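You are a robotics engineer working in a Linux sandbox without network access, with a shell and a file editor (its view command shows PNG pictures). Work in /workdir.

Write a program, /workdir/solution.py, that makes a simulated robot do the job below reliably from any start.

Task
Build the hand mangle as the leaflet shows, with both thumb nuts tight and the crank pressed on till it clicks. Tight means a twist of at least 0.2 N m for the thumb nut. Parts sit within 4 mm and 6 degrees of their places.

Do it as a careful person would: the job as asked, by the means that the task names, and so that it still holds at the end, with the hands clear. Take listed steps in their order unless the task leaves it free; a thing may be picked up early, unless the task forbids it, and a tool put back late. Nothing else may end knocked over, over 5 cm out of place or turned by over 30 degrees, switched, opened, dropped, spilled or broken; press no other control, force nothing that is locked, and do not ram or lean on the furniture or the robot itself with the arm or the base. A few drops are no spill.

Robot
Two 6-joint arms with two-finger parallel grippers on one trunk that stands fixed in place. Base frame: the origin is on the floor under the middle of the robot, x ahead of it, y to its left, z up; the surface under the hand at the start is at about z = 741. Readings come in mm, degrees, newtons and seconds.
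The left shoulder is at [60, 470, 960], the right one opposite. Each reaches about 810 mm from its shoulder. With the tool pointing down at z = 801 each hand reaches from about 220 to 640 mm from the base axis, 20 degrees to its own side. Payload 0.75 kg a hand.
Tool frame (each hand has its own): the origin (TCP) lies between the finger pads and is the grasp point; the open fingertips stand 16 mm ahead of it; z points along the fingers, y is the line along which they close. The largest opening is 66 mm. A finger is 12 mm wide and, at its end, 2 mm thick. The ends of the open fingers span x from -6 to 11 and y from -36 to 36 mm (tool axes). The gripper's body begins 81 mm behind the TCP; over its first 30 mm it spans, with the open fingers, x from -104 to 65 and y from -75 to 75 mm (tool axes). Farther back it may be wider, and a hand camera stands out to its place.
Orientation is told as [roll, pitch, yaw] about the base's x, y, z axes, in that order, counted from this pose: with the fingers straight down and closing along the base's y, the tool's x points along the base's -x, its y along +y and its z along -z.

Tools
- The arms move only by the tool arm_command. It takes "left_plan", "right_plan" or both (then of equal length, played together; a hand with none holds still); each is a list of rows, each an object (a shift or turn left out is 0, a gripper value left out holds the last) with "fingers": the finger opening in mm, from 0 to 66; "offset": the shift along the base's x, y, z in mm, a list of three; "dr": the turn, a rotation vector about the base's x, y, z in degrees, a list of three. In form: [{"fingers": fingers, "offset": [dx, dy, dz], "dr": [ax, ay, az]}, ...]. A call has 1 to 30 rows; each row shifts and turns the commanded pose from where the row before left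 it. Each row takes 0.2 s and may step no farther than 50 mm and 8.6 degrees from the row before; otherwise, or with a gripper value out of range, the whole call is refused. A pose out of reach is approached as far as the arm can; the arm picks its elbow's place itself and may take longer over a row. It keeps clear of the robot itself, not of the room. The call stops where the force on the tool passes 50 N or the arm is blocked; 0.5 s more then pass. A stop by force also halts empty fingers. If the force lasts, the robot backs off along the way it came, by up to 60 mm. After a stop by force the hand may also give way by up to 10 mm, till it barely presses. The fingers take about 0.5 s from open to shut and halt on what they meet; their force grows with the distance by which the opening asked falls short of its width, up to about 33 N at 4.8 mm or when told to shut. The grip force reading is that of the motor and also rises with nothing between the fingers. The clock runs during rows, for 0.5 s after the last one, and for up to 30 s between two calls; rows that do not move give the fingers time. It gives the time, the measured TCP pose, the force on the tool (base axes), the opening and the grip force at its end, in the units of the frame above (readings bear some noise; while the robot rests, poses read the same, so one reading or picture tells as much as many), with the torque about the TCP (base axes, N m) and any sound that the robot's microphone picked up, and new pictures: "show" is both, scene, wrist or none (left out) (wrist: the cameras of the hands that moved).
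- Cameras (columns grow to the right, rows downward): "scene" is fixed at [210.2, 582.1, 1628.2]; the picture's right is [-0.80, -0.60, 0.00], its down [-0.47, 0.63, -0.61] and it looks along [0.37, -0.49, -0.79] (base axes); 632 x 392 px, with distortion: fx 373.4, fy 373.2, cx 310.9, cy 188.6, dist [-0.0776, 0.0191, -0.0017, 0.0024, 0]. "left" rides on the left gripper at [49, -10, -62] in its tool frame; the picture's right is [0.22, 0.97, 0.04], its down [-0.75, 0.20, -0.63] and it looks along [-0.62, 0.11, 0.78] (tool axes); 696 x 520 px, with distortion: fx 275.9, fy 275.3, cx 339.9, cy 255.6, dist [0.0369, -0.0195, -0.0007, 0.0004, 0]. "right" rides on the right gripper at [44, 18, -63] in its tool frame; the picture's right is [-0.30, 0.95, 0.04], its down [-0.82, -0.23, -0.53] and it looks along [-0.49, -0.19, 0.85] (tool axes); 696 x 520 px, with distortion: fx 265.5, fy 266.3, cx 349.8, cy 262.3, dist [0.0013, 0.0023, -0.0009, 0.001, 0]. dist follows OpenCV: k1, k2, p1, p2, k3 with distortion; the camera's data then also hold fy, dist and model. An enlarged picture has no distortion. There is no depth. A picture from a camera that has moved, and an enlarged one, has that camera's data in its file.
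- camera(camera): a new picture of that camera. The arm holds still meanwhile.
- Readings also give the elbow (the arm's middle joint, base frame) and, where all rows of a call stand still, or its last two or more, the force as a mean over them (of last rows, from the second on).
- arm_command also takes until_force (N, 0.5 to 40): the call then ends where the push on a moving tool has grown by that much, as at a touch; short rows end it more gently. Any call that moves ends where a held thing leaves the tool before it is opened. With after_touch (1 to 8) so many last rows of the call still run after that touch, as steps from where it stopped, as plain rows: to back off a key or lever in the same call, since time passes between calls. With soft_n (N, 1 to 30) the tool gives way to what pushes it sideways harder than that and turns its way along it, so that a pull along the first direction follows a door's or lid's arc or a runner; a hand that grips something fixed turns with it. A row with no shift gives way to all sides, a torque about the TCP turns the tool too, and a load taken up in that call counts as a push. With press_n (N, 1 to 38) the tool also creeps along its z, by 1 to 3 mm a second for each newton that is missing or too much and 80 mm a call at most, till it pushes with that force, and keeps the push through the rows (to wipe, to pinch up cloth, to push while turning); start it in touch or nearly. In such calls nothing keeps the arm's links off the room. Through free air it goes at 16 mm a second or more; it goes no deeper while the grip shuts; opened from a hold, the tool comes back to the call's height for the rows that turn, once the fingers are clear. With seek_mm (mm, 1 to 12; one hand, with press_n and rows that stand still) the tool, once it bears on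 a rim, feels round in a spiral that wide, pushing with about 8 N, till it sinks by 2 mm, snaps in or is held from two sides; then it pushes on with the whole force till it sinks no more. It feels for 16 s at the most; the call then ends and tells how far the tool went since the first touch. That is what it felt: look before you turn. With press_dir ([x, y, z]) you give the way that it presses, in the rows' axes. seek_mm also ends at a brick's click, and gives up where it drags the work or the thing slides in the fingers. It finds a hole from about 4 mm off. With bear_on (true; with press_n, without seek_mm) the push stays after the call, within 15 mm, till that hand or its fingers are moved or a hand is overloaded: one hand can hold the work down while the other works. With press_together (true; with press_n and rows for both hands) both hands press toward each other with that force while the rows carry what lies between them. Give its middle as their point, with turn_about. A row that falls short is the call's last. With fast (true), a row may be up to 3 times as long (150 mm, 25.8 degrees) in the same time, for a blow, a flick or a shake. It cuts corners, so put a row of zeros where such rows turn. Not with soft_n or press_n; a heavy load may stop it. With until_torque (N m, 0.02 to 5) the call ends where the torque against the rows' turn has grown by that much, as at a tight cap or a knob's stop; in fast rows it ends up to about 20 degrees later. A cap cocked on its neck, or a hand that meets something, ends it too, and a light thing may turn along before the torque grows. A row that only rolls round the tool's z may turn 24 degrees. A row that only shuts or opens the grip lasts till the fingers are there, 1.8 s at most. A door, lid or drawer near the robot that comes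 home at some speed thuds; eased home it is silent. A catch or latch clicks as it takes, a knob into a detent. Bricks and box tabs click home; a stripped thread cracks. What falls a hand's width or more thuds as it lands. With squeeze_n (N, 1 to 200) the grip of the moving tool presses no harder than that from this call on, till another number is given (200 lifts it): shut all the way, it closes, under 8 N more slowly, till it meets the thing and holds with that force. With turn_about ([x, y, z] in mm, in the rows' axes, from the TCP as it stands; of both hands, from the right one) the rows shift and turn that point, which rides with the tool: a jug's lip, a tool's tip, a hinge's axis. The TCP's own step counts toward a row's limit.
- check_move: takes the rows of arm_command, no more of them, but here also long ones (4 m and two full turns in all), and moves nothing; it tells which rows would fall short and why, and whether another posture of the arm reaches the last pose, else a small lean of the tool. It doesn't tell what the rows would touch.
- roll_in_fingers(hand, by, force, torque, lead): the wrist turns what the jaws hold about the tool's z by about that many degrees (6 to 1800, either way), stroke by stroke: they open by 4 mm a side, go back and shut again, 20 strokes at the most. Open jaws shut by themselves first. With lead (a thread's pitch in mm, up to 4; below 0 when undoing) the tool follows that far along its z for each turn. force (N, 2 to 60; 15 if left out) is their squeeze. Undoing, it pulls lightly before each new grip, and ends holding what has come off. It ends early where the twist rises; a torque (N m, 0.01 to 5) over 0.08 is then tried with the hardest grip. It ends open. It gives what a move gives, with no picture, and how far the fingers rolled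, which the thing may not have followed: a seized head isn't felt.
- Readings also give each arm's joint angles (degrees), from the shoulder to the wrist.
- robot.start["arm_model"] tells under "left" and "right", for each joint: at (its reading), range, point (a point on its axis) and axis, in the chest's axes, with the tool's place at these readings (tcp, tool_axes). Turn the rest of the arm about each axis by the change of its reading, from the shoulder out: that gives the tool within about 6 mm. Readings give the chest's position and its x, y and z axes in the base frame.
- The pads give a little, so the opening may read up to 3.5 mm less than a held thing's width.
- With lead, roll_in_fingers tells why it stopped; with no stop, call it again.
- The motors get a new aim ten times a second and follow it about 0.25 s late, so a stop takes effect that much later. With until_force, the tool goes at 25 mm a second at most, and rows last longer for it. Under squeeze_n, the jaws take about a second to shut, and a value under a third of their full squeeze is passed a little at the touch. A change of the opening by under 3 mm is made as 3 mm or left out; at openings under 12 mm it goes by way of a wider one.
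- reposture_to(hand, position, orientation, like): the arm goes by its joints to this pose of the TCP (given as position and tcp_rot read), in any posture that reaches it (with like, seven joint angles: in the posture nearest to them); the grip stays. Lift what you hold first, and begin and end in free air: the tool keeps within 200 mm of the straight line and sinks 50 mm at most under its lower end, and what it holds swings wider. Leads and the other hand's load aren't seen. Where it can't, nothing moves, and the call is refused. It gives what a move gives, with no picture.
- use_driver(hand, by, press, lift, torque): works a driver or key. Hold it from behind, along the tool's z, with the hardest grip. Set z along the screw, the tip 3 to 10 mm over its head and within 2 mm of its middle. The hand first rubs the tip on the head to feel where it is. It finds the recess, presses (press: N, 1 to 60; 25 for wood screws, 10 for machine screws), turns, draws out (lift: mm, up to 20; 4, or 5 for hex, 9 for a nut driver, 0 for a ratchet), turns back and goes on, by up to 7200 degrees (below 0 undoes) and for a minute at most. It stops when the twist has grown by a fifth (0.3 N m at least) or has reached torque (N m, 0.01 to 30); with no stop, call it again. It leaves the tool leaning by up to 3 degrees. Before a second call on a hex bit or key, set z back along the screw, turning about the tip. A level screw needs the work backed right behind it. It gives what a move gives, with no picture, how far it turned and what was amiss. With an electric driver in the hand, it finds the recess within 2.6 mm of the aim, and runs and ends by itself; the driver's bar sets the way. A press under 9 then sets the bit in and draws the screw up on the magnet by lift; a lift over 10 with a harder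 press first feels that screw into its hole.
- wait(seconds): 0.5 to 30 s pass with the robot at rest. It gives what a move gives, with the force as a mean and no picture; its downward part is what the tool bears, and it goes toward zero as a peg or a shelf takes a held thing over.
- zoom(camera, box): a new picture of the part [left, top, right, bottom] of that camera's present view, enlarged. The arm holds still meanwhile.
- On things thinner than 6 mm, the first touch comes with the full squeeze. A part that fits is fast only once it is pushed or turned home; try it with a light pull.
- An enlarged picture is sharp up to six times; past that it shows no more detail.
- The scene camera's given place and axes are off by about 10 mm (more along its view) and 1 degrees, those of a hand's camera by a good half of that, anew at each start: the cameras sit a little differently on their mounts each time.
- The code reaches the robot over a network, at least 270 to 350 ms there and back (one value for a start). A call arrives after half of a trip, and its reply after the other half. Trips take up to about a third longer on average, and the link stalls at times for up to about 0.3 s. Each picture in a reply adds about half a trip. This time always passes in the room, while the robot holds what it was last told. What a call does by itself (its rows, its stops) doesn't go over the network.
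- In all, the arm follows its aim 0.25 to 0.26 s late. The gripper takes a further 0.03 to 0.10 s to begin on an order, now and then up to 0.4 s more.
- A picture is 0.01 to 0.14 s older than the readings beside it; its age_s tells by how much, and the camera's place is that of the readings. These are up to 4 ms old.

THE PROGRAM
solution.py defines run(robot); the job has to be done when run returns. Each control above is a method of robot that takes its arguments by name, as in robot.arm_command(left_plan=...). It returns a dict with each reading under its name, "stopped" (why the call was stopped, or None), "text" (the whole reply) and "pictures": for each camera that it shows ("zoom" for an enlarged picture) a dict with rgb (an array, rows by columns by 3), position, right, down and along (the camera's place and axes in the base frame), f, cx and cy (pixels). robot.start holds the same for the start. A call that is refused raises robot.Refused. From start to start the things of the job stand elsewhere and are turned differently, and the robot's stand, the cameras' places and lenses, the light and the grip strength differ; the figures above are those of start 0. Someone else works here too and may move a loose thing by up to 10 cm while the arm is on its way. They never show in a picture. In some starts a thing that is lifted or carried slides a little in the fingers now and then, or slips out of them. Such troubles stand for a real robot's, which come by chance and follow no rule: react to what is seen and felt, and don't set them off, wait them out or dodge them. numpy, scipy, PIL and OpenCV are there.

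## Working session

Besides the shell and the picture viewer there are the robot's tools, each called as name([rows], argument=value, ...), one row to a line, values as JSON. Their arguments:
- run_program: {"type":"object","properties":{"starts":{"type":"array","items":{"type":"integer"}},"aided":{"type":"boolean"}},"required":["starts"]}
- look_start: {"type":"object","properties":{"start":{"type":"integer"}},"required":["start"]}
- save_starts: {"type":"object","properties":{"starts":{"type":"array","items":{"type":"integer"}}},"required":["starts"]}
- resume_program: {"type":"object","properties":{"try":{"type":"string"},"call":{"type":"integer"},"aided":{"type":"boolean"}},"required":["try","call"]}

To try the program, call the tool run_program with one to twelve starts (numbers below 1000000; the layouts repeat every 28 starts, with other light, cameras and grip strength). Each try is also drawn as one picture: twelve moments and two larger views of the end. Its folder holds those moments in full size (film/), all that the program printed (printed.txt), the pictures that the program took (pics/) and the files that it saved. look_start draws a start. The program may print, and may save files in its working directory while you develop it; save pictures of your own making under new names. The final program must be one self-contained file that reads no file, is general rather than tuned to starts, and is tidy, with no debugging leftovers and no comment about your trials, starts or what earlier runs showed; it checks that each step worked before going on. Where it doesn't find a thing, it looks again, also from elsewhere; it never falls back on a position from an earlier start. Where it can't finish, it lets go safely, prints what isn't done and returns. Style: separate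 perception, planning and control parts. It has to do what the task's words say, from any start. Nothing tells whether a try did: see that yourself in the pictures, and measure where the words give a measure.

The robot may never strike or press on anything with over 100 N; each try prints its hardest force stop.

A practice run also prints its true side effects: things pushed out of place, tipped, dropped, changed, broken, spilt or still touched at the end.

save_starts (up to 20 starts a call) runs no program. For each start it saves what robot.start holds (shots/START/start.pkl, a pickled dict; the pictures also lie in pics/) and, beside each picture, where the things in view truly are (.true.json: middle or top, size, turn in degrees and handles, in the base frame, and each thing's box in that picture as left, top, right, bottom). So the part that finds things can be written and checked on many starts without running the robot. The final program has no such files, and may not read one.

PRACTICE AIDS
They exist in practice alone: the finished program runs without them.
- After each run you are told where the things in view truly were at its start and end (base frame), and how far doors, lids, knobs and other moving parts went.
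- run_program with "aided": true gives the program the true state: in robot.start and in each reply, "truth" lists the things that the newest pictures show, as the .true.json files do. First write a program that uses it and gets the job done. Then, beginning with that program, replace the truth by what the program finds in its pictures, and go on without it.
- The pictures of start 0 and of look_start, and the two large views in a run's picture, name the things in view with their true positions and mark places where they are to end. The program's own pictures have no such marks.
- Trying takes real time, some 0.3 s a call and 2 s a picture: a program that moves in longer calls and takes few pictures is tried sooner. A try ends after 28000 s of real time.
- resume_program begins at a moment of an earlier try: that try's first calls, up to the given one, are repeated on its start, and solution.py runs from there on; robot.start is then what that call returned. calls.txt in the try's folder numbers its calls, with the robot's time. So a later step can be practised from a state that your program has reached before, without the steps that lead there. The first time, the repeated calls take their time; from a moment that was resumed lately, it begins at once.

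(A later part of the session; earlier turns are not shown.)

```bash
cd /workdir; cat src/e2_hand.py src/e3_scene.py
```

```text
# =============================================================================
# Perception: the scene as the robot knows it
# =============================================================================

def tool_reading(reply, name):
    return pose(reply[name + '_position'], Rotation.from_euler('xyz', reply[name + '_tcp_rot'], degrees=True).as_matrix() @ DOWNWARD)


def camera_reading(data):
    return pose(data['position'], Rotation.from_matrix(np.transpose([data['right'], data['down'], data['along']])).as_matrix())


class Hand:
    """Where a hand and its camera truly are, given the readings of its arm."""

    OFFSETS = np.array([1.0, 0.5, 0.5, 2.7, 2.0, 2.3]) * DEG
    WOBBLE = errors(0.8, 0.15)

    def __init__(self, name, start, estimate):
        self.name, self.estimate = name, estimate
        self.linkage = Linkage(np.add(start['arm_model'][name]['point'][1], start['chest position']))
        reading = tool_reading(start, name)
        self.mount = inverse(reading) @ camera_reading(start['pictures'][name])
        stand = estimate.add(Frame(None, shift(*self.linkage.shoulder)), errors(3, (0.45, 0.45, 0)))
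        self.joints = estimate.add(Joints(stand, self.linkage, self.linkage.joints(reading)), self.OFFSETS)
        self.tool = estimate.add(Frame(self.joints, np.eye(4)), self.WOBBLE)
        self.camera = estimate.add(Frame(self.tool, self.mount), errors((4, 4, 7), 0.45))
        self.gripper = Gripper(self.mount)
        self.opening = start[name + '_gripper_width']
        self.held = self.grip = self.pinch = None
        self.wedged = False
        self.paint = np.zeros(3)

    def follow(self, reading):
        """Takes in a new reading of the posture."""
        keep = np.exp(-norm(reading - self.joints.reading) / (40 * DEG))
        self.estimate.fade(self.tool, keep, self.WOBBLE)
        self.tool.local = blend(np.eye(4), self.tool.local, keep)
        self.joints.reading = reading

    def posture(self, tool):
        """The reading at which the tool truly has this pose."""
        return self.linkage.joints(inverse(self.joints.footing) @ tool @ inverse(self.tool.local)) - self.joints.offsets

    def tool_at(self, reading):
        return self.joints.footing @ self.linkage.tool(reading + self.joints.offsets) @ self.tool.local

    @property
    def skew(self):
        """The angle between the pads and the faces that they hold."""
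        return angle_between((self.held.local @ self.grip)[:3, 1], Y)

    @property
    def emptied(self):
        return bool(self.held) and self.opening < 0.4 * self.pinch.width

    def bulk(self):
        """Balls that cover the hand and what it holds, in the tool's frame."""
        skin = apply(self.held.local, self.held.kind.shape.skin) if self.held else np.zeros((0, 3))
        return np.r_[self.gripper.balls(self.opening), np.pad(skin, ((0, 0), (0, 1)))]

    @property
    def solids(self):
        return [solid.placed(self.tool.pose) for solid in self.gripper.solids(self.opening)]

    def screens(self):
        """The fingers in the camera's frame."""
        return [finger.placed(inverse(self.camera.local)) for finger in self.gripper.fingers(self.opening, 1.0)]

    def align_camera(self, pictures):
        """Finds how the camera sits from the fingers, which alone stay sharp in the mean of several pictures."""
        mean = dict(pictures[0], rgb=np.mean([data['rgb'] for data in pictures], 0, np.float32).astype(np.uint8))
        tool = self.tool.pose
        fit = fit_pose([Picture(mean, self.camera.pose)], self.gripper.outline(self.opening), tool, tool[:3, 3],
                       self.estimate.freedom(self.tool, self.camera, tool[:3, 3]))
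        if fit.match < 0.6:
            raise Trouble(f"the {self.name} camera doesn't show its fingers")
        self.estimate.absorb(self.tool, self.camera, fit, errors(0.15, 0.25))
        self.gripper = Gripper(self.camera.local)


class Shot(Picture):
    """A picture from a hand's camera."""

    def __init__(self, hand, data):
        self.hand = hand
        self.reading = hand.linkage.joints(camera_reading(data) @ inverse(hand.mount))
        super().__init__(data, None, hand.screens())
        self.fits = {}
        self.renew()

    def renew(self):
        self.camera = self.hand.tool_at(self.reading) @ self.hand.camera.local

    @contextmanager
    def moment(self):
        """Puts the estimate of the hand back for a while to the posture in which the picture was taken."""
        now = self.hand.joints.reading
        self.hand.follow(self.reading)
        self.renew()
        yield
        self.renew()
        self.hand.follow(now)

    def sight(self, shape, T):
        """How well it would show a placed shape."""
        points = apply(T, corners(shape.vertices.min(0), shape.vertices.max(0)))
        return self.shows(points).mean() * self.focal[0] / norm(self.eye - points.mean(0))


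class Thing(Frame):
    """A thing in the scene; it comes clear when it is raised by its lift.

    It is fast once screwed or clicked on, and missed when a picture or a grip has failed to find it in its place.
    """

    def __init__(self, kind, parent, T):
        super().__init__(parent, inverse(parent.pose) @ T)
        self.kind = kind
        self.seat = self.holder = None
        self.fast = self.missed = False
        self.failed_grips = []
        self.lift = 30 if kind is POST else 15

    @property
    def loose(self):
        return self.kind not in FLAT and self.seat is None

    @property
    def middle(self):
        return apply(self.pose, self.kind.shape.middle)

    @property
    def tilt(self):
        """Its angle against the way in which it usually lies."""
        return min(angle_between((self.pose @ S)[:3, :3] @ self.kind.downs[0], -Z) for S in self.kind.symmetries)

    @property
    def misfit(self):
        """How far it sits from its seat's place, as a share of what is allowed; a nut may still stand high, the pan less than others."""
        place = self.kind.alike(self.seat.place, self.local)
        twist = twist_between(place, self.local, place[:3, 3])
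        axle = place[:3, :3] @ self.kind.axle
        twist[2] += {NUT: -1, PAN: 1.3}.get(self.kind, 0) * np.clip(twist[2], 0, 8)
        return max(norm(twist[:3]) / 4, norm(twist[3:] - twist[3:] @ axle * axle) / max(6 * DEG, 3 / self.kind.shape.radius))

    @property
    def solids(self):
        return self.kind.shape.placed(self.pose)

    @property
    def skin(self):
        return apply(self.pose, self.kind.shape.skin)

    def correct(self, error):
        axle = self.kind.axle
        super().correct(np.r_[error[:3], error[3:] - error[3:] @ axle * axle])

    def guises(self):
        """Poses that it may have instead: swung round between the pads or on its axle, or like one that it was mistaken for."""
        if self.holder:
            return [self.parent.pose @ turn(Y, angle * DEG, (PAD_MIDDLE, 0, 10)) @ self.local for angle in range(-90, 91, 12)]
        if self.seat:
            return [self.pose @ turn(X, angle * DEG) for angle in range(12, 360, 12) if self.kind is CRANK]
        return [self.pose @ likeness for likeness in self.kind.likenesses]

    def leeway(self):
        """Columns of twists by which it may move all at once: in the fingers, in its seat or on the table."""
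        middle, sway = self.middle, min(8.0, 500 / self.kind.shape.radius)
        if self.holder:
            tool = self.holder.tool.pose
            basis = freedom(middle, (4, 2, 4), (sway / 2, 9, sway / 2), apply(tool, (PAD_MIDDLE, 0, 10)), tool)
        elif self.seat:
            basis = freedom(middle, 2.5, np.array([0.4, 0.4, 0.8]) * sway)
        else:
            basis = freedom(middle, (8, 8, 1.5 * self.loose), np.array([0.3 * self.loose, 0.3 * self.loose, 1]) * sway)
        axle = self.pose[:3, :3] @ self.kind.axle
        basis[3:] -= np.outer(axle, axle @ basis[3:])
        return basis
class Scene:
    """The hands, the table and the things on it."""

    FLOOR = errors(0.3, 0.1)
    LOW, HIGH = np.array([190, -720]), np.array([840, 640])

    def __init__(self, start):
        self.estimate = Estimate()
        self.hands = {name: Hand(name, start, self.estimate) for name in ('left', 'right')}
        self.top = self.estimate.add(Frame(None, shift(z=741)), errors((0, 0, 10), (0.1, 0.1, 0)))
        self.things = []

    @property
    def level(self):
        return self.top.pose[2, 3]

    def the(self, kind):
        return next(thing for thing in self.things if thing.kind is kind)

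    def other(self, hand):
        return next(other for other in self.hands.values() if other is not hand)

    def part_in(self, seat):
        return next((thing for thing in self.things if thing.seat is seat), None)

    def lying(self):
        return [thing for thing in self.things if thing.loose and not thing.holder]

    def missing(self):
        return list((Counter(STOCK) - Counter(thing.kind for thing in self.things)).elements())

    def add(self, kind, T, doubt):
        self.things.append(self.estimate.add(Thing(kind, self.top, T), doubt))
        return self.things[-1]

    def solids(self, *without):
        return [solid for thing in self.things if thing not in without for solid in thing.solids]

    def bodies(self, *without):
        """The solids that stand out from the table and the boards."""
        return [solid for thing in self.things if thing not in without for solid in thing.solids[thing.kind in FLOORS:]]

    def unsettle(self, thing, share):
        """Allows for a thing having moved by a share of its leeway."""
        self.estimate.loosen({thing: share}, thing.middle, thing.leeway())

    def sway(self):
        """Allows for the base having been nudged, and for the posts having swayed about their places with the parts on them."""
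        base = self.the(BASE)
        self.unsettle(base, 0.05)
        stack = {thing: apply(thing.local, thing.kind.shape.vertices) for thing in self.things if thing.seat}
        for side in (-1, 1):
            shares = {thing: (0.5 + side * points[:, 0].mean() / (2 * POST_X)) * points[:, 2].max() / POST_TOP for thing, points in stack.items()}
            self.estimate.loosen(shares, base.middle, freedom(base.middle, (1.5, 1.5, 0)))
        for thing in stack:
            self.unsettle(thing, 0.1)
            if thing.kind not in (NUT, CRANK):
                place = base.pose @ thing.kind.alike(thing.seat.place, thing.local)
                self.estimate.absorb(thing, base, Fit(place, thing.middle, np.diag(errors(6, 6) ** -2)), errors())

    def ground(self, thing):
        """Takes in that a loose thing rests on the table or on a board, where it lies nearly so."""
        kind, middle = thing.kind, thing.middle
        shadow = apply(thing.pose, kind.shape.vertices) * (1, 1, 0) + (self.level + 1) * Z
        on_board = np.any([self.the(board).solids[0].distance(shadow) < 0 for board in BOARDS], 0).mean()
        rise = self.level + BOARD * on_board + apply(kind.rest(kind.downs[0]), kind.shape.middle)[2] - middle[2]
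        if on_board in (0, 1) and thing.tilt < 10 * DEG and abs(rise) < 9 and kind not in (WASHER, CRANK):
            self.estimate.absorb(thing, self.top, Fit(shift(z=rise) @ thing.pose, middle, np.diag(errors(2 * Z))), errors())

    def grasp(self, hand, thing, grip, pinch):
        """From now on the thing moves with the hand."""
        self.estimate.hand_over(thing, hand.tool)
        hand.held, hand.grip, hand.pinch, hand.wedged, thing.holder, thing.seat = thing, grip, pinch, True, hand, None
        self.unsettle(thing, 0.3)
        self.square(hand)

    def square(self, hand):
        """Once the fingers have closed to its width, they have squared and centred the held thing."""
        thing = hand.held
        if hand.wedged and hand.opening < hand.pinch.width + 2:
            skew, touch = hand.skew, apply(thing.local @ hand.grip, (PAD_MIDDLE, 0, FINGERTIP - hand.pinch.depth))
            thing.local = shift(y=-touch[1]) @ turn(unit(np.cross((thing.local @ hand.grip)[:3, 1], Y)), skew, touch) @ thing.local
            self.unsettle(thing, min(skew / (8 * DEG), 1.3))
            hand.wedged = False

    def release(self, hand, T, seat=None):
        """From now on the held thing rests near this pose, on the table or in a seat."""
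        thing = hand.held
        self.estimate.hand_over(thing, self.the(BASE) if seat else self.top)
        hand.held, thing.holder, thing.seat = None, None, seat
        thing.local, thing.lift = inverse(thing.parent.pose) @ T, max(thing.lift, seat.way[2] if seat else 0)
        self.unsettle(thing, 0.4)

    def drop(self, hand):
        """Notes that the held thing has fallen out of a hand, to somewhere near the table below."""
        thing = hand.held
        self.release(hand, shift(*thing.middle[:2], self.level) @ thing.kind.rest(thing.kind.downs[0]))
        thing.missed = True

    def refit(self, shot, thing, least=20, jumpy=False):
        """Corrects the estimate if a picture shows a thing, and returns the fit, or None if it is out of view.

        A jumpy thing is also looked for within its leeway.
        """
        kind, pivot, camera = thing.kind, thing.middle, shot.hand.camera
        giver = thing.holder.solids if thing.holder is self.other(shot.hand) else []
        with shot.moment():
            screens = self._in_the_way(self.bodies(thing) + giver, [shot], pivot, kind.shape.radius)
            basis = 1.3 * self.estimate.freedom(thing, camera, pivot)
            fit = fit_pose([shot], kind.shape, thing.pose, pivot, basis, screens)
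            if fit.count < least:
                return None
            if jumpy and fit.match < 0.8:
                wide = np.c_[basis, thing.leeway()]
                other = fit_pose([shot], kind.shape, thing.pose, pivot, np.linalg.cholesky(wide @ wide.T), screens, 4)
                if other.count > 0.7 * fit.count and other.match > max(fit.match + 0.08, kind.least_match + 0.04):
                    self.unsettle(thing, 1)
                    fit = other
            if kind.shown_by(fit):
                shot.fits[thing] = fit.placed(inverse(shot.camera))
                self.estimate.absorb(thing, camera, fit, self.FLOOR)
        return fit

    def reconsider(self, shots, thing):
        """Tries the other poses that a thing may have; returns True if one of them is taken for being clearly better."""
        shape, poses = thing.kind.shape, [thing.pose, *thing.guises()]
        if len(poses) == 1:
            return False
        screens = self._in_the_way(self.bodies(thing), shots, thing.middle, 2 * shape.radius)
        pivots = [apply(T, shape.middle) for T in poses]
        fits = [fit_pose(shots, shape, T, pivot, freedom(pivot, 4, 4), screens) for T, pivot in zip(poses, pivots)]
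        merits = self._merits(shots, thing.kind, fits, screens) * [fit.count / (fit.count + 20) for fit in fits]
        best = fits[merits.argmax()]
        if merits.max() < merits[0] + 0.1 or best.match < max(fits[0].match, thing.kind.least_match + 0.1):
            return False
        thing.local = inverse(thing.parent.pose) @ best.pose
        self.estimate.fade(thing, 0, errors(2, 3))
        return True

    def observe(self, shot, *wanted):
        """Takes in a picture from the work; returns those of the wanted things that are missed.

        The base is judged together with the parts on it.
        """
        hand, base = shot.hand, self.the(BASE)
        if hand.held:
            self.square(hand)
            self.unsettle(hand.held, 0.8 if hand.wedged else 0.1)
        near = [thing for thing in self.things if thing.kind not in FLAT and norm(thing.skin - hand.tool.pose[:3, 3], axis=1).min() < 110]
        evidence = 0.0
        for thing in dict.fromkeys([base, *wanted, *near]):
            if thing in wanted and thing in self.lying():
                self.reconsider([shot], thing)
            fit = self.refit(shot, thing, 60 if thing is base else 20, thing in wanted)
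            if fit and thing in wanted and not thing.kind.shown_by(fit) and self.reconsider([shot], thing):
                fit = self.refit(shot, thing)
            if not fit:
                continue
            if thing in wanted and thing is not base:
                thing.missed = not thing.kind.shown_by(fit)
                if thing in self.lying() and not thing.missed:
                    self.ground(thing)
            elif thing.loose:
                thing.missed |= fit.count > 150 and fit.match < 0.25
            else:
                evidence += fit.count * (fit.match - thing.kind.least_match)
        base.missed = evidence < -20
        return [thing for thing in wanted if thing.missed]

    def stays(self, shots, thing):
        """Whether most of the best pictures show a thing in its place."""
        self.unsettle(thing, 0.2)
        views = sorted(shots, key=lambda shot: -shot.sight(thing.kind.shape, thing.pose))[:4]
        if thing.seat:
            self.reconsider(views, thing)
        fits = [self.refit(shot, thing) for shot in views]
        return sum(1 if thing.kind.shown_by(fit) else -1 for fit in fits if fit) >= 0

    def recheck(self, shots):
        """Finds the base and the loose things again; returns the parts that were not in their places."""
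        base = self.the(BASE)
        if not self.stays(shots, base):
            field = EdgeField(shots, self.LOW, self.HIGH, self.level, 4)
            base.local = inverse(self.top.pose) @ field.scan(BASE.shape, np.eye(4), 2 * np.pi)[0][1]
            self.unsettle(base, 1)
            if not self.stays(shots, base):
                raise Lost("the base isn't to be seen")
        gone = [thing for thing in self.lying() if thing.missed or not self.stays(shots, thing)]
        return self.find_anew(shots, gone) + [thing for thing in self.things if thing.seat and thing.missed]

    def find_anew(self, shots, gone):
        """Searches the table for these things, and returns them as they are found; one that shows nowhere is kept where it was."""
        self.things = [thing for thing in self.things if thing not in gone]
        known = len(self.things)
        self.take_stock(shots)
        for thing in gone:
            if thing.kind in self.missing():
                self.things.append(thing)
        return self.things[known:]

    def explore(self, shots):
        """Finds everything for the first time."""
        self.things = []
        self.calibrate(shots)
        self.take_stock(shots)
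        if set(self.missing()) & set(BOARDS):
            self.things = []
            raise Lost("a board isn't to be seen")
        self.settle(shots)
        self.find_table(shots)

    def settle(self, shots):
        """Works the estimate out anew from the fits in pictures of a scene that stood still."""
        for _ in range(2):
            self.estimate.restart()
            for shot in shots:
                with shot.moment():
                    for thing, fit in shot.fits.items():
                        self.estimate.absorb(thing, shot.hand.camera, fit.placed(shot.camera), self.FLOOR)
                        shot.renew()
            for thing in self.lying():
                self.ground(thing)
        for shot in shots:
            shot.renew()

    def calibrate(self, shots):
        """Finds the base, and from its many views how far the arms' readings are off."""
        shape = BASE.shape
        ahead = upright(*(self.LOW + self.HIGH) / 2, self.level, np.pi / 2)
        for first in sorted(shots, key=lambda shot: -shot.sight(shape, ahead)):
            T = EdgeField([first], self.LOW, self.HIGH, self.level, 5).scan(shape, np.eye(4), 2 * np.pi)[0][1]
            fit = fit_pose([first], shape, T, T[:3, 3], freedom(T[:3, 3], 12, 3))
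            if fit.match > 0.62:
                break
        else:
            raise Trouble("the base isn't to be seen")
        base = self.add(BASE, upright(*fit.pose[:2, 3], self.level, yaw_of(fit.pose)), errors((40, 40, 0), (0, 0, 8)))
        for shot in sorted(shots, key=lambda shot: (shot is not first, -shot.sight(shape, base.pose))):
            self.refit(shot, base, 60)
        self.settle(shots)
        for hand in self.hands.values():
            own = [shot for shot in shots if shot.hand is hand and shot.fits]
            if len(own) < 4:
                raise Trouble(f'the {hand.name} camera shows the base too seldom')
            hand.paint = self._tint(own, apply(base.pose, shape.core))

    @staticmethod
    def _tint(shots, points, screens=()):
        tints = []
        for shot in shots:
            seen = shot.shows(points, screens)
            if seen.mean() > 0.4:
                tints.append(np.log(np.median(shot.sample(shot.rgb, shot.pixels(points[seen])), 0) + 8) - shot.hand.paint)
        return np.median(tints, 0) if tints else np.full(3, np.nan)

    def _off_colour(self, shots, kind, T, screens):
        """What to take off a fit's match for a colour that isn't the kind's."""
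        red, green, blue = self._tint(shots, apply(T, kind.shape.core), screens)
        if kind.colour is None or np.isnan(green):
            return 0.0
        return 0.02 * max(0.0, norm((np.r_[green, red - green, blue - green] - kind.colour) / (0.3, 0.12, 0.16)) ** 2 - 4)

    @staticmethod
    def _in_the_way(solids, shots, centre, radius):
        """The solids that may hide something of a ball from these pictures."""
        centres = np.reshape([solid.ball[0] for solid in solids], (-1, 3))
        radii = np.array([solid.ball[1] for solid in solids])
        near = np.zeros(len(solids), bool)
        for shot in shots:
            line = centre - shot.eye
            share = np.clip((centres - shot.eye) @ line / (line @ line), 0, 1)
            near |= norm(shot.eye + share[:, None] * line - centres, axis=1) < radii + radius
        return list(itertools.compress(solids, near))

    @staticmethod
    def _merits(shots, kind, fits, screens):
        """The matches of rival fits; among the best ones, the kind's mark adds or takes off."""
        merits = np.array([fit.match for fit in fits])
        for number in np.flatnonzero(merits > merits.max() - 0.15) if kind.mark else ():
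            T, pivot = fits[number].pose, fits[number].pivot
            mark = refine_pose(shots, kind.mark, T, T, pivot, freedom(pivot, 0.2, 20 / kind.shape.radius), screens + kind.shape.placed(T), (3,))
            merits[number] += (mark.match - 0.3) * mark.count / (mark.count + 10)
        return merits

    def _try_out(self, shots, kind, T, others, least):
        """The fit of a kind of thing near a pose, turned round as it fits best, and its merit."""
        shape, pivot = kind.shape, apply(T, kind.shape.middle)
        shots = sorted(shots, key=lambda shot: -shot.sight(shape, T))[:5]
        screens = self._in_the_way(others, shots, pivot, shape.radius)
        off_colour = self._off_colour(shots, kind, T, screens)
        if off_colour > 0.85 - least or any(solid.distance(apply(T, shape.core)).min() < -2 for solid in screens):
            return None, 0.0
        basis = freedom(pivot, (4, 4, 0), (0, 0, 2)) if kind in FLAT else freedom(pivot, (2, 2, 1.2), min(6, 200 / shape.radius))
        fits = [fit_pose(shots, shape, T, pivot, basis, screens, 1)]
        if fits[0].match - off_colour < least - 0.12:
            return None, 0.0
        fits += [fit_pose(shots, shape, fits[0].pose @ likeness, pivot, basis / 2, screens, 0) for likeness in kind.likenesses]
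        merits = self._merits(shots, kind, fits, screens) - off_colour - [0.2 * ((fit.pose @ inverse(T))[2, 2] < 0.5) for fit in fits]
        best = fits[merits.argmax()]
        return (best, merits.max()) if best.match - off_colour > least else (None, 0.0)

    def search(self, field, kind, hard, instead=None, near=None):
        """The best fit of a kind of thing where no known thing is, or None; instead names a thing that has gone.

        A hard search tries more places and all the ways in which it can lie, and is content with less.
        """
        boards = [thing for thing in self.things if thing.kind in BOARDS]
        shape, others = kind.shape, self.bodies(instead, *(boards if kind in (POST, WASHER) else ()))
        if kind in BOARDS:
            others = [board.solids[0] for board in boards]
        heights = (0,) if kind in FLAT else (0, BOARD, PEG) if kind is WASHER else (0, BOARD)
        least = 0.15 if kind in FIXTURES else kind.least_match - 0.03 if hard or shape.radius > 60 else 0.62
        best, most = None, 0.0
        for number, down in enumerate(kind.downs[:None if hard else 1]):
            tries = 16 if hard and not number else 4
            for score, T in field.scan(shape, kind.rest(down), kind.span(down), heights, tries, others, near):
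                score -= 0.1 * bool(number)
                if score + 0.8 + 0.4 * bool(kind.mark) > most:
                    fit, merit = self._try_out(field.pictures, kind, T, others, least)
                    if fit and score + merit > most:
                        best, most = fit, score + merit
        return best

    def take_stock(self, shots):
        """Adds what the pictures show of the missing things."""
        for hard in (False, False, True):
            if not self.missing():
                break
            fine = EdgeField(shots, self.LOW, self.HIGH, self.level, known=self.bodies())
            coarse = fine.regridded((100, -800), (1000, 800), 4)
            for kind in self.missing():
                fit = self.search(coarse if kind.shape.radius > 120 else fine, kind, hard)
                if fit:
                    fixed = kind in FIXTURES
                    doubt = errors((8, 8, 0), (0, 0, 2)) if fixed else errors(2, min(4, 100 / kind.shape.radius))
                    thing = self.add(kind, fit.pose, doubt)
                    for shot in sorted(shots, key=lambda shot: -shot.sight(kind.shape, fit.pose))[:0 if fixed else 5]:
                        self.refit(shot, thing)

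    def find_table(self, shots):
        field = EdgeField(shots, (100, -850), (1000, 850), self.level, 5, self.solids())
        near = np.mean([self.the(kind).middle for kind in BOARDS], 0) + 130 * X
        T = field.scan(TABLE.shape, shift(y=-350), 2 * np.pi, near=(near, 110))[0][1]
        self.add(TABLE, T, errors())
```

```bash
cd /workdir; cat src/f1_plan.py src/f2_plan.py
```

```text
# =============================================================================
# Planning: clearance and grips
# =============================================================================

STANDOFF = 75.0
HEADROOM = 18.0


class Room:
    """What hands and carried parts have to keep clear of."""

    FAR = 25.0

    def __init__(self, scene, *without, extra=()):
        self.level = scene.level
        self.boards = [thing.solids[0] for thing in scene.things if thing.kind in BOARDS]
        self.bodies = [*STAND, *scene.bodies(*without), *extra]

    @classmethod
    def gaps(cls, centres, radii, solids):
        """For each set of balls, its least gap to the solids."""
        sets, count = centres.shape[:2]
        centres, radii = centres.reshape(-1, 3), np.tile(radii, sets)
        order = np.argsort(centres[:, 2] - radii)
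        centres, radii = centres[order], radii[order]
        lows, highs = (centres - radii[:, None] - cls.FAR).T.copy(), (centres + radii[:, None] + cls.FAR).T.copy()
        gaps = np.full(sets, cls.FAR)
        for solid in solids:
            low, high = solid.box
            n = np.searchsorted(lows[2], high[2])
            near = np.flatnonzero((lows[0, :n] < high[0]) & (highs[0, :n] > low[0]) & (lows[1, :n] < high[1]) & (highs[1, :n] > low[1]))
            if len(near):
                np.minimum.at(gaps, order[near] // count, solid.distance(centres[near]) - radii[near])
        return gaps

    def clearance(self, hand, tools, balls):
        """For each tool pose, how far the balls on it and the forearm keep from the bodies, and from the floors."""
        centres = (tools[:, :3, :3] @ balls[:, :3].T + tools[:, :3, 3:]).transpose(0, 2, 1)
        joints = hand.linkage.chain(hand.linkage.joints(tools))[1]
        forearm = joints[:, 3:4] + np.array([[0.15], [0.3], [0.5]]) * (joints[:, 2:3] - joints[:, 3:4])
        centres, radii = np.concatenate([centres, forearm], 1), np.r_[balls[:, 3], 34, 34, 34]
        floors = np.minimum((centres[..., 2] - radii).min(1) - self.level, self.gaps(centres, radii, self.boards))
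        return self.gaps(centres, radii, self.bodies), floors


def shortfall(value, wanted, least):
    """A cost that is 0 at the wanted value, 1 at the least one and infinite below that."""
    return np.where(value < least, np.inf, (np.maximum(wanted - value, 0) / (wanted - least)) ** 2)


def lean_of(directions):
    return np.arccos(np.clip(-directions[..., 2], -1, 1))


@lru_cache(maxsize=None)
def family_costs(gripper, kind):
    """What each family of grips costs by itself; infinite where the part is in the hand's way."""
    pinches, grips = kind.grips
    balls = np.array([gripper.balls(pinch.width + 8) for pinch in pinches])
    centres = balls[..., :3] @ grips[:, 0, :3, :3].transpose(0, 2, 1) + grips[:, :1, :3, 3]
    clear = Room.gaps(centres, balls[0, :, 3], kind.shape.solids) > 2
    return np.where(clear, [pinch.cost for pinch in pinches], np.inf)


@dataclass(eq=False)
class Stop:
    """A pose at which a part is taken or left, and the shift that takes it clear of there.

    play is how much wider than the part the fingers open; skew turns and tilts them against it.
    With a giver, that hand holds the part in the air for the other one, and each keeps to its side of the robot's middle.
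    """
    pose: np.ndarray
    way: np.ndarray
    toll: float = 0.0
    seat: Seat = None
    play: float = 14.0
    skew: tuple = (0.0, 0.0)
    giver: Hand = None

    def opening(self, pinch):
        return float(np.clip(pinch.width + self.play, 13, WIDEST))

    def spans(self, pinch):
        """Whether the fingers open wide enough, askew as they are."""
        yaw, tilt = np.abs(self.skew)
        return pinch.width / np.cos(yaw) + 12 * np.tan(yaw) + 24 * tilt < WIDEST - 9

    def tools(self, grips):
        tools = self.pose @ grips
        if any(self.skew):
            tips = tools[:, :3] @ (PAD_MIDDLE, 0, FINGERTIP - 4, 1)
            tilts = Rotation.from_rotvec(self.skew[1] * unit(np.cross(Z, tools[:, :3, 1]))).as_matrix()
            tools[:, :3, 3] -= tips
            tools[:, :3] = spins(2, self.skew[0]) @ tilts @ tools[:, :3]
            tools[:, :3, 3] += tips
        return tools


class Grips:
    """The grips on a part by family and symmetry; those like one that has failed cost more.

    If the part is held, the last family is the present grip, which is judged mildly.
    """

    def __init__(self, scene, thing):
        self.kind, self.hands = thing.kind, list(scene.hands.values())
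        self.pinches, self.poses = thing.kind.grips
        self.own = np.array([family_costs(hand.gripper, thing.kind) / 2 for hand in self.hands])
        for grip in thing.failed_grips:
            apart = inverse(grip) @ self.poses
            self.own += 0.6 * ((norm(apart[..., :3, 3], axis=-1) < 12) & (np.trace(apart, axis1=2, axis2=3) > 2 + 2 * np.cos(20 * DEG))).any(1)
        self.holders = np.array([hand.held is thing for hand in self.hands])
        self.grace = np.r_[np.zeros(len(self.pinches)), 1]
        for hand in itertools.compress(self.hands, self.holders):
            self.pinches = [*self.pinches, hand.pinch]
            self.poses = np.r_[self.poses, [np.array(thing.kind.symmetries) @ inverse(thing.local)]]
            self.own = np.c_[self.own, np.where(self.holders, hand.pinch.cost / 2, np.inf)]

    def present(self):
        costs = np.full((*self.own.shape, self.poses.shape[1]), np.inf)
        costs[self.holders, -1, 0] = 0
        return np.concatenate(costs)

    def costs(self, stop, room=None):
        """What the grips cost at a stop, with a row for each hand and family; without a room only reach counts."""
        return np.concatenate([self._costs(hand, own, stop, room) for hand, own in zip(self.hands, self.own)])

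    def _costs(self, hand, own, stop, room):
        costs = np.repeat(own[:, None] * (3 if stop.seat else 1), self.poses.shape[1], 1)
        downward = self.poses[..., :3, :3].transpose(0, 1, 3, 2) @ -stop.pose[2, :3]
        costs[(downward[..., 2] < -0.05) | (np.abs(downward[..., 1]) > (1.1 if stop.seat else 0.5))] = np.inf
        if any(stop.skew):
            costs[[not stop.spans(pinch) for pinch in self.pinches]] = np.inf
        if norm(stop.pose[:3, 3] - hand.linkage.shoulder) > 830 + self.kind.shape.radius:
            costs[:] = np.inf
        lifts = [shift(*(share * stop.way + HEADROOM * unit(stop.way))) for share in (1, 0.6, 0.2)]
        if room and stop.giver:
            room = copy(room)
            room.bodies = [*room.bodies, Solid(corners((0, 0, 0), (1000, -hand.linkage.shoulder[1], 2000)))]

        def reach(tools, families):
            slack = Linkage.slack(hand.posture(tools))
            good = slack > 0.2
            if good.any():
                others = np.array([lifts[0] @ tools[good], tools[good] @ shift(z=-STANDOFF)])
                slack[good] = np.minimum(slack[good], Linkage.slack(hand.posture(others)).min(0))
            slack += 0.4 * self.grace[families]
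            view = lean_of(tools[:, :3, :3] @ unit(-hand.gripper.lens))
            reserve = 1 - hand.linkage.burden(hand.posture(tools), self.kind.mass)
            return (3 * shortfall(slack, 1.7, 0.7) + 6 * shortfall(reserve, 0.12, -0.12)
                    + (lean_of(tools[:, :3, 2]) / (55 * DEG)) ** 2 + (view / (60 * DEG)) ** 4 + bool(stop.seat) * (view / (70 * DEG)) ** 12)

        def crowding(tools, families):
            gaps, openings = np.zeros((2, len(tools))), np.array([stop.opening(self.pinches[family]) for family in families])
            for opening in np.unique(openings):
                alike = tools[openings == opening]
                path = np.concatenate([alike @ shift(z=-back) for back in (0, 20, 45, STANDOFF)] + [lift @ alike for lift in lifts])
                gaps[:, openings == opening] = np.reshape(room.clearance(hand, path, hand.gripper.balls(opening)), (2, -1, len(alike))).min(1)
            bodies, floors = gaps + 2.5 * self.grace[families]
            return 4 * shortfall(bodies + 3 * bool(stop.seat), 12, 2) + 2 * shortfall(floors, 5, -1)

        for rule in (reach, crowding) if room else (reach,):
            left = np.isfinite(costs)
            if left.any():
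                costs[left] += rule(stop.tools(self.poses[left]), np.nonzero(left)[0])
        return costs
# =============================================================================
# Planning: carrying parts, by way of the table where one grip won't do
# =============================================================================

class FloorMap:
    """For each cell of the table, the height of the floor and how far it runs on level and free."""

    CELL = 3.0
    LOW, SIZE = np.array([150, -750]), (500, 230)

    def __init__(self, scene, bodies):
        self.height = np.zeros(self.SIZE, np.float32)
        for solid in (scene.the(kind).solids[0] for kind in FLOORS):
            self._paint(solid, solid.box[1][2])
        for solid in bodies:
            self._paint(solid, 0)
        self.free = sum(self.CELL * cv2.distanceTransform(np.uint8(self.height == height), cv2.DIST_L2, 5)
                        for height in np.unique(self.height)[1:])

    def _paint(self, solid, height):
        cells = np.rint((solid.vertices[:, :2] - self.LOW) / self.CELL).astype(np.int32)
        cv2.fillConvexPoly(self.height, cv2.convexHull(cells), float(height))

    def cells(self, points):
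        cells = np.clip(np.rint((points[..., :2] - self.LOW) / self.CELL).astype(int), 0, np.array(self.SIZE[::-1]) - 1)
        return cells[..., 1], cells[..., 0]


def footprint(points):
    """Points that cover the shadow of a set of points."""
    hull = points[ConvexHull(points[:, :2]).vertices] * (1, 1, 0)
    rim = np.concatenate([np.linspace(a, b, int(norm(b - a) / 12) + 1, endpoint=False) for a, b in zip(hull, np.roll(hull, 1, 0))])
    return np.concatenate([hull.mean(0) + share * (rim - hull.mean(0)) for share in (1, 0.6, 0.2)])


def free_stops(scene, thing, bodies):
    """Poses in which a part can be put down: for each turn of it, the roomiest one in each patch of the table."""
    kind = thing.kind
    chocks = [scene.the(LEFT_BOARD).solids[0]] if kind.shape.radius < 60 else []
    floor = FloorMap(scene, [*bodies, *chocks])
    patches = np.array(list(itertools.product(range(230, 680, 56), range(-616, 616, 56), [0])))
    places = patches[:, None] + np.array(list(itertools.product(range(0, 56, 14), range(0, 56, 14), [0])))
    stops = []
    for number, down in enumerate(kind.downs[1:] if kind is POST else kind.downs[:1 if thing.tilt < 0.7 else None]):
        for yaw in np.arange(0, kind.span(down) - 0.01, (15 if kind.shape.radius > 60 else 30) * DEG):
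            rest = turn(Z, yaw) @ kind.rest(down)
            free = floor.free[floor.cells(places[:, :, None] + footprint(apply(rest, kind.shape.vertices)))].min(2)
            for patch, gaps in zip(places, free):
                if gaps.max() >= 12:
                    place = patch[gaps.argmax()]
                    toll = 5 + 2 * shortfall(gaps.max(), 30, 12) + 3 * bool(number)
                    stops.append(Stop(shift(*place[:2], floor.height[floor.cells(place)]) @ rest, 12 * Z, toll))
    return stops


def meeting_stops(scene, kind):
    """Poses in which a part can be handed over."""
    turns = [turn(X, pitch * DEG) @ turn(Z, yaw) for pitch in range(-45, 46, 15) for yaw in (0, np.pi) if kind.waist]
    return [Stop(shift(*(330, 0, scene.level + 260) - apply(T, kind.waist)) @ T, Z, 7, giver=hand) for T in turns for hand in scene.hands.values()]


@dataclass
class Carry:
    """One pick and put: grip is the tool's pose on the part, goal the part's pose as it is left."""
    hand: Hand
    pinch: Pinch
    grip: np.ndarray
    source: Stop
    stop: Stop
    goal: np.ndarray

    def tool(self, T):
        """The tool's pose for taking the part where it has this pose."""
        return T @ inverse(self.source.pose) @ self.source.tools(self.grip[None])[0]


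def origins(thing):
    """The ways to take a part from where it lies: squarely, with little play, or askew."""
    way = thing.lift * Z
    skews = [skew for skew in itertools.product((0, -20, 20, -38, 38), (0, -12, 12, -22, 22)) if any(skew)]
    return [Stop(thing.pose, way), Stop(thing.pose, way, 2, play=7),
            *(Stop(thing.pose, way, 5 + (yaw / 20) ** 2 + (tilt / 12) ** 2, None, 18 + 0.4 * abs(yaw), (yaw * DEG, tilt * DEG))
              for yaw, tilt in skews)]


class Access:
    """The cheapest way to take a part in some room: its cost, and the balls that the hand sweeps."""

    def __init__(self, scene, thing, room):
        grips, self.cost, self.balls = Grips(scene, thing), np.inf, np.zeros((1, 4))
        for stop in origins(thing):
            costs = grips.costs(stop, room) + stop.toll if stop.toll < self.cost else self.cost
            if np.min(costs) < self.cost:
                hand, family, symmetry = np.unravel_index(costs.argmin(), (2, *grips.poses.shape[:2]))
                tool, balls = stop.tools(grips.poses[family])[symmetry], grips.hands[hand].gripper.balls(stop.opening(grips.pinches[family]))
                self.balls = np.concatenate([np.c_[apply(tool, balls[:, :3] - back * Z), balls[:, 3]] for back in (0, STANDOFF / 2, STANDOFF)])
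                self.cost = costs.min()

    def barred_by(self, solids):
        return Room.gaps(self.balls[None, :, :3], self.balls[:, 3], solids)[0] < 8


def plan_carries(scene, thing, goals, future=(), goal_room=None, direct=False):
    """The cheapest carries that bring a part to one of the goals.

    The search is a shortest path over stops; a stop's clearance is only worked out once a path leads through it.
    Given solids that will be there in future, the part is first put down clear of them.
    """
    grips, room, later = Grips(scene, thing), Room(scene, thing), Room(scene, thing, extra=future)
    starts = origins(thing)[:1 if thing.holder else None]
    stops, first, last = [*starts, *goals], len(starts), len(starts) + len(goals)
    exact = {0: grips.present()} if thing.holder else {}
    detour = bool(future) or bool(not direct and thing.holder and thing.holder.skew > 7 * DEG)
    costs = []

    def cheapest(most):
        table, tolls = np.array(costs), np.array([stop.toll for stop in stops])
        gives = np.repeat([[stop.giver is hand for hand in grips.hands] for stop in stops], len(grips.pinches), 1)
        taking, leaving = np.where(gives, np.inf, table), np.where(gives[:, ::-1], np.inf, table)
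        reached = np.where(np.arange(len(stops)) < first, tolls, np.inf)
        paths, best = [[] for _ in stops], (np.inf, [])
        for length in range(most):
            sources = (reached[:, None] + taking).argmin(0)
            totals = reached[sources] + taking[sources, np.arange(table.shape[1])] + leaving
            reached = np.where(gives.any(1) & bool(future and not length), np.inf, totals.min(1) + tolls)
            paths = [paths[sources[way]] + [(sources[way], way, end)] for end, way in enumerate(totals.argmin(1))]
            end = first + reached[first:last].argmin()
            if length >= detour and reached[end] < best[0]:
                best = (reached[end], paths[end])
            reached[:last] = np.inf
        return best

    def search(most):
        costs.extend(exact[n].min(1) if n in exact else grips.costs(stops[n]).min(1) + 0.4 for n in range(len(costs), len(stops)))
        while True:
            cost, path = cheapest(most)
            unchecked = {n for source, _, end in path for n in (source, end)} - set(exact)
            if not unchecked:
                return cost, path
            for n in unchecked:
                exact[n] = grips.costs(stops[n], room if n < first else (goal_room or room) if n < last else later)
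                costs[n] = exact[n].min(1)

    cost, path = search(1)
    if not direct and cost > np.min(costs[:first]) + np.min(costs[first:]) + 6:
        stops += free_stops(scene, thing, later.bodies) + meeting_stops(scene, thing.kind)
        if thing.kind is LONG_ROLLER and not thing.holder:
            stops.append(Stop(turn(Z, np.pi, thing.pose[:3, 3]) @ thing.pose, 15 * Z, 4))
        cost, path = search(4)
    carries = []
    for source, way, end in path:
        hand, family = divmod(way, len(grips.pinches))
        taken, left = (grips.poses[family, exact[n][way].argmin()] for n in (source, end))
        carries.append(Carry(grips.hands[hand], grips.pinches[family], taken, stops[source], stops[end], stops[end].pose @ left @ inverse(taken)))
    return carries


def plan_aside(scene, thing):
    """The best carry of a held part to anywhere on the table, or to just above it if the fingers stand out too far."""
    stops = free_stops(scene, thing, Room(scene, thing).bodies)
    for rise in (0, 8, 16):
        for carry in plan_carries(scene, thing, [replace(stop, pose=shift(z=rise) @ stop.pose) for stop in stops], direct=True):
            return carry
    raise Trouble(f'there is no room to put the {thing.kind.name} down')


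def seat_stops(base, seat):
    return [Stop(base @ seat.place @ entry, base[:3, :3] @ (seat.way - entry[:3, 3]), norm(rotation_vector(entry)) / 2, seat, 5)
            for entry in seat.entries]


def plan_base_shift(scene):
    """Where to slide the base so that the arms reach its top and what lies behind it, and the loose parts that lie in its way."""
    base = scene.the(BASE)
    loose = [thing for thing in scene.things if thing.loose]
    room = Room(scene, *(thing for thing in scene.things if thing.kind not in FIXTURES))
    floor, points = FloorMap(scene, room.bodies), footprint(BASE.shape.vertices)
    least = min(floor.free[floor.cells(apply(base.pose, points))].min(), 9)
    into_table = inverse(scene.the(TABLE).pose)
    walled_in = [Access(scene, thing, room) for thing in loose if Access(scene, thing, Room(scene, *loose)).cost > 10]

    def strain(T):
        left, right = (apply(inverse(T), hand.linkage.shoulder) for hand in scene.hands.values())
        excess = [(norm(left - (-POST_X, POST_Y, 430)) - 595) / 20, (norm(right - (POST_X, POST_Y, 430)) - 595) / 25,
                  (norm(left[:2] - (0, AXLE_Y)) - 560) / 18, (120 - apply(into_table @ T, (0, -65, 0))[1]) / 25]
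        return (np.maximum(excess, 0) ** 2).sum()

    def hindrance(T):
        return 8 * sum(access.barred_by(BASE.shape.placed(T)) for access in walled_in)

    options = []
    for x, y, yaw in itertools.product(range(-200, 41, 10), range(-80, 161, 10), np.arange(-24, 25, 4) * DEG):
        T = moved(base.pose, np.array([x, y, 0, 0, 0, yaw]), base.pose[:3, 3])
        if floor.free[floor.cells(apply(T, points))].min() >= least:
            options.append((strain(T) + 2 + np.hypot(x, y) / 100 + abs(yaw) * 3, T))
    best = (strain(base.pose) + hindrance(base.pose), base.pose, [])
    for cost, T in sorted(options, key=lambda option: option[0]):
        if cost > best[0]:
            break
        way = np.concatenate([apply(blend(base.pose, T, share), points) for share in (0.25, 0.5, 0.75)])
        if floor.free[floor.cells(way)].min() >= least - FloorMap.CELL:
            lane = base_lane(base.pose, T)
            blocking = [thing for thing in loose if lane.distance(apply(thing.pose, thing.kind.shape.skin)).min() < 0]
            best = min(best, (cost + hindrance(T) + 0.6 * len(blocking), T, blocking), key=lambda option: option[0])
    return best[1:]


def base_lane(*poses):
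    """The space that the base needs to slide between these poses."""
    return Solid(np.concatenate([apply(T, corners((-156, -78, -20), (156, 72, 60))) for T in poses]))


def plan_base_grips(scene, goal):
    """For each hand, a carry that holds the base by the pedestal on its side."""
    base = scene.the(BASE)
    grips, room = Grips(scene, base), Room(scene, base)
    source, stop = Stop(base.pose, Z), Stop(goal, Z)
    sides = np.sign([pinch.point[0] for pinch in grips.pinches])
    carries = []
    for number, (hand, side) in enumerate(zip(grips.hands, (-1, 1))):
        costs = (grips.costs(source, room) + grips.costs(stop, Room(scene, base))).reshape(2, -1)[number]
        family = np.where(sides == side, costs, np.inf).argmin()
        if sides[family] != side or np.isinf(costs[family]):
            raise Trouble(f"the {hand.name} hand can't take hold of the base")
        carries.append(Carry(hand, grips.pinches[family], grips.poses[family, 0], source, stop, goal))
        room.bodies += [solid.placed(carries[-1].tool(base.pose)) for solid in hand.gripper.solids(WIDEST)]
    return carries


def plan_brace(scene, hand):
    """The pose, against the base, in which the shut fingertips of a hand bear on a front corner of its plate."""
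    corner = shift(-POST_X * np.sign(hand.linkage.shoulder[1]), -40, 12)
    holds = np.array([corner @ leaning(0, 0, 0, *angles) @ shift(-PAD_MIDDLE, 0, -FINGERTIP)
                      for angles in itertools.product(range(0, 360, 20), (15, 25, 35, 45), range(0, 360, 30))])
    path = [scene.the(BASE).pose @ holds @ shift(z=-back) for back in (0, 25, STANDOFF)]
    costs = shortfall(Linkage.slack(hand.posture(np.array(path))).min(0), 2, 0.7) + (lean_of(holds[:, :3, 2]) / (30 * DEG)) ** 2
    room = Room(scene, scene.the(BASE), extra=scene.the(BASE).solids[1:] + scene.other(hand).solids)
    good = np.isfinite(costs)
    if good.any():
        costs[good] += 4 * shortfall(np.min([room.clearance(hand, tools[good], hand.gripper.balls(13))[0] for tools in path], 0), 18, 6)
    if np.isinf(costs.min()):
        raise Trouble(f"the {hand.name} hand can't hold the base down")
    return holds[costs.argmin()]


def plan_stroke(scene, nut):
    """The hand that turns a nut best, and its tool's poses through a clockwise stroke, against the nut's middle."""
    room, best = Room(scene, nut), (0, None, None)
    for hand, lean in itertools.product(scene.hands.values(), range(-40, 41, 4)):
        grip = shift(z=3) @ leaning(0, 0, 0, 0, lean) @ shift(z=6 - FINGERTIP)
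        grips = np.array([turn(Z, -angle * DEG) @ grip for angle in range(0, 600, 8)])
        tools = shift(*nut.middle) @ grips
        postures = hand.posture(tools)
        good = (Linkage.slack(postures) > 0.8) & (np.abs(np.gradient(postures, axis=0)).max(1) < 20 * DEG)
        if good.any():
            good[good] = room.clearance(hand, tools[good], hand.gripper.balls(45))[0] > 4
        for first, end in np.flatnonzero(np.diff(np.r_[0, good, 0])).reshape(-1, 2):
            spare = max(end - first - 28, 0) // 2
            stroke = grips[first + spare:end - spare]
            best = max(best, (len(stroke) / (15 + abs(lean)), hand, stroke), key=lambda option: option[0])
    if not best[0]:
        raise Trouble('no hand can turn the thumb nut')
    return best[1:]


def swing_of(crank):
    """The angle of the fitted crank against hanging down."""
    return np.arctan2(-crank.local[1, 2], crank.local[2, 2])


def plan_swing(scene, crank):
    """A carry that turns the fitted crank as far toward hanging down as one grip allows, and the angle by which it does."""
    grips, room = Grips(scene, crank), Room(scene, crank)
    angles = np.linspace(0, -swing_of(crank), int(abs(swing_of(crank)) / (15 * DEG)) + 2)
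    stops = [Stop(crank.pose @ turn(X, angle), crank.pose[:3, 0], seat=crank.seat) for angle in angles]
    costs = np.cumsum([grips.costs(stop, room)[:, 0] for stop in stops], 0)
    last = np.isfinite(costs.min(1)).sum() - 1
    if last < 1:
        raise Trouble('no hand can turn the crank')
    own = 3 * np.nan_to_num(grips.own.ravel(), posinf=0)
    hand, family = divmod((costs[last] / (last + 1) - own).argmin(), len(grips.pinches))
    return Carry(grips.hands[hand], grips.pinches[family], grips.poses[family, 0], stops[0], stops[last], stops[last].pose), angles[last]
```

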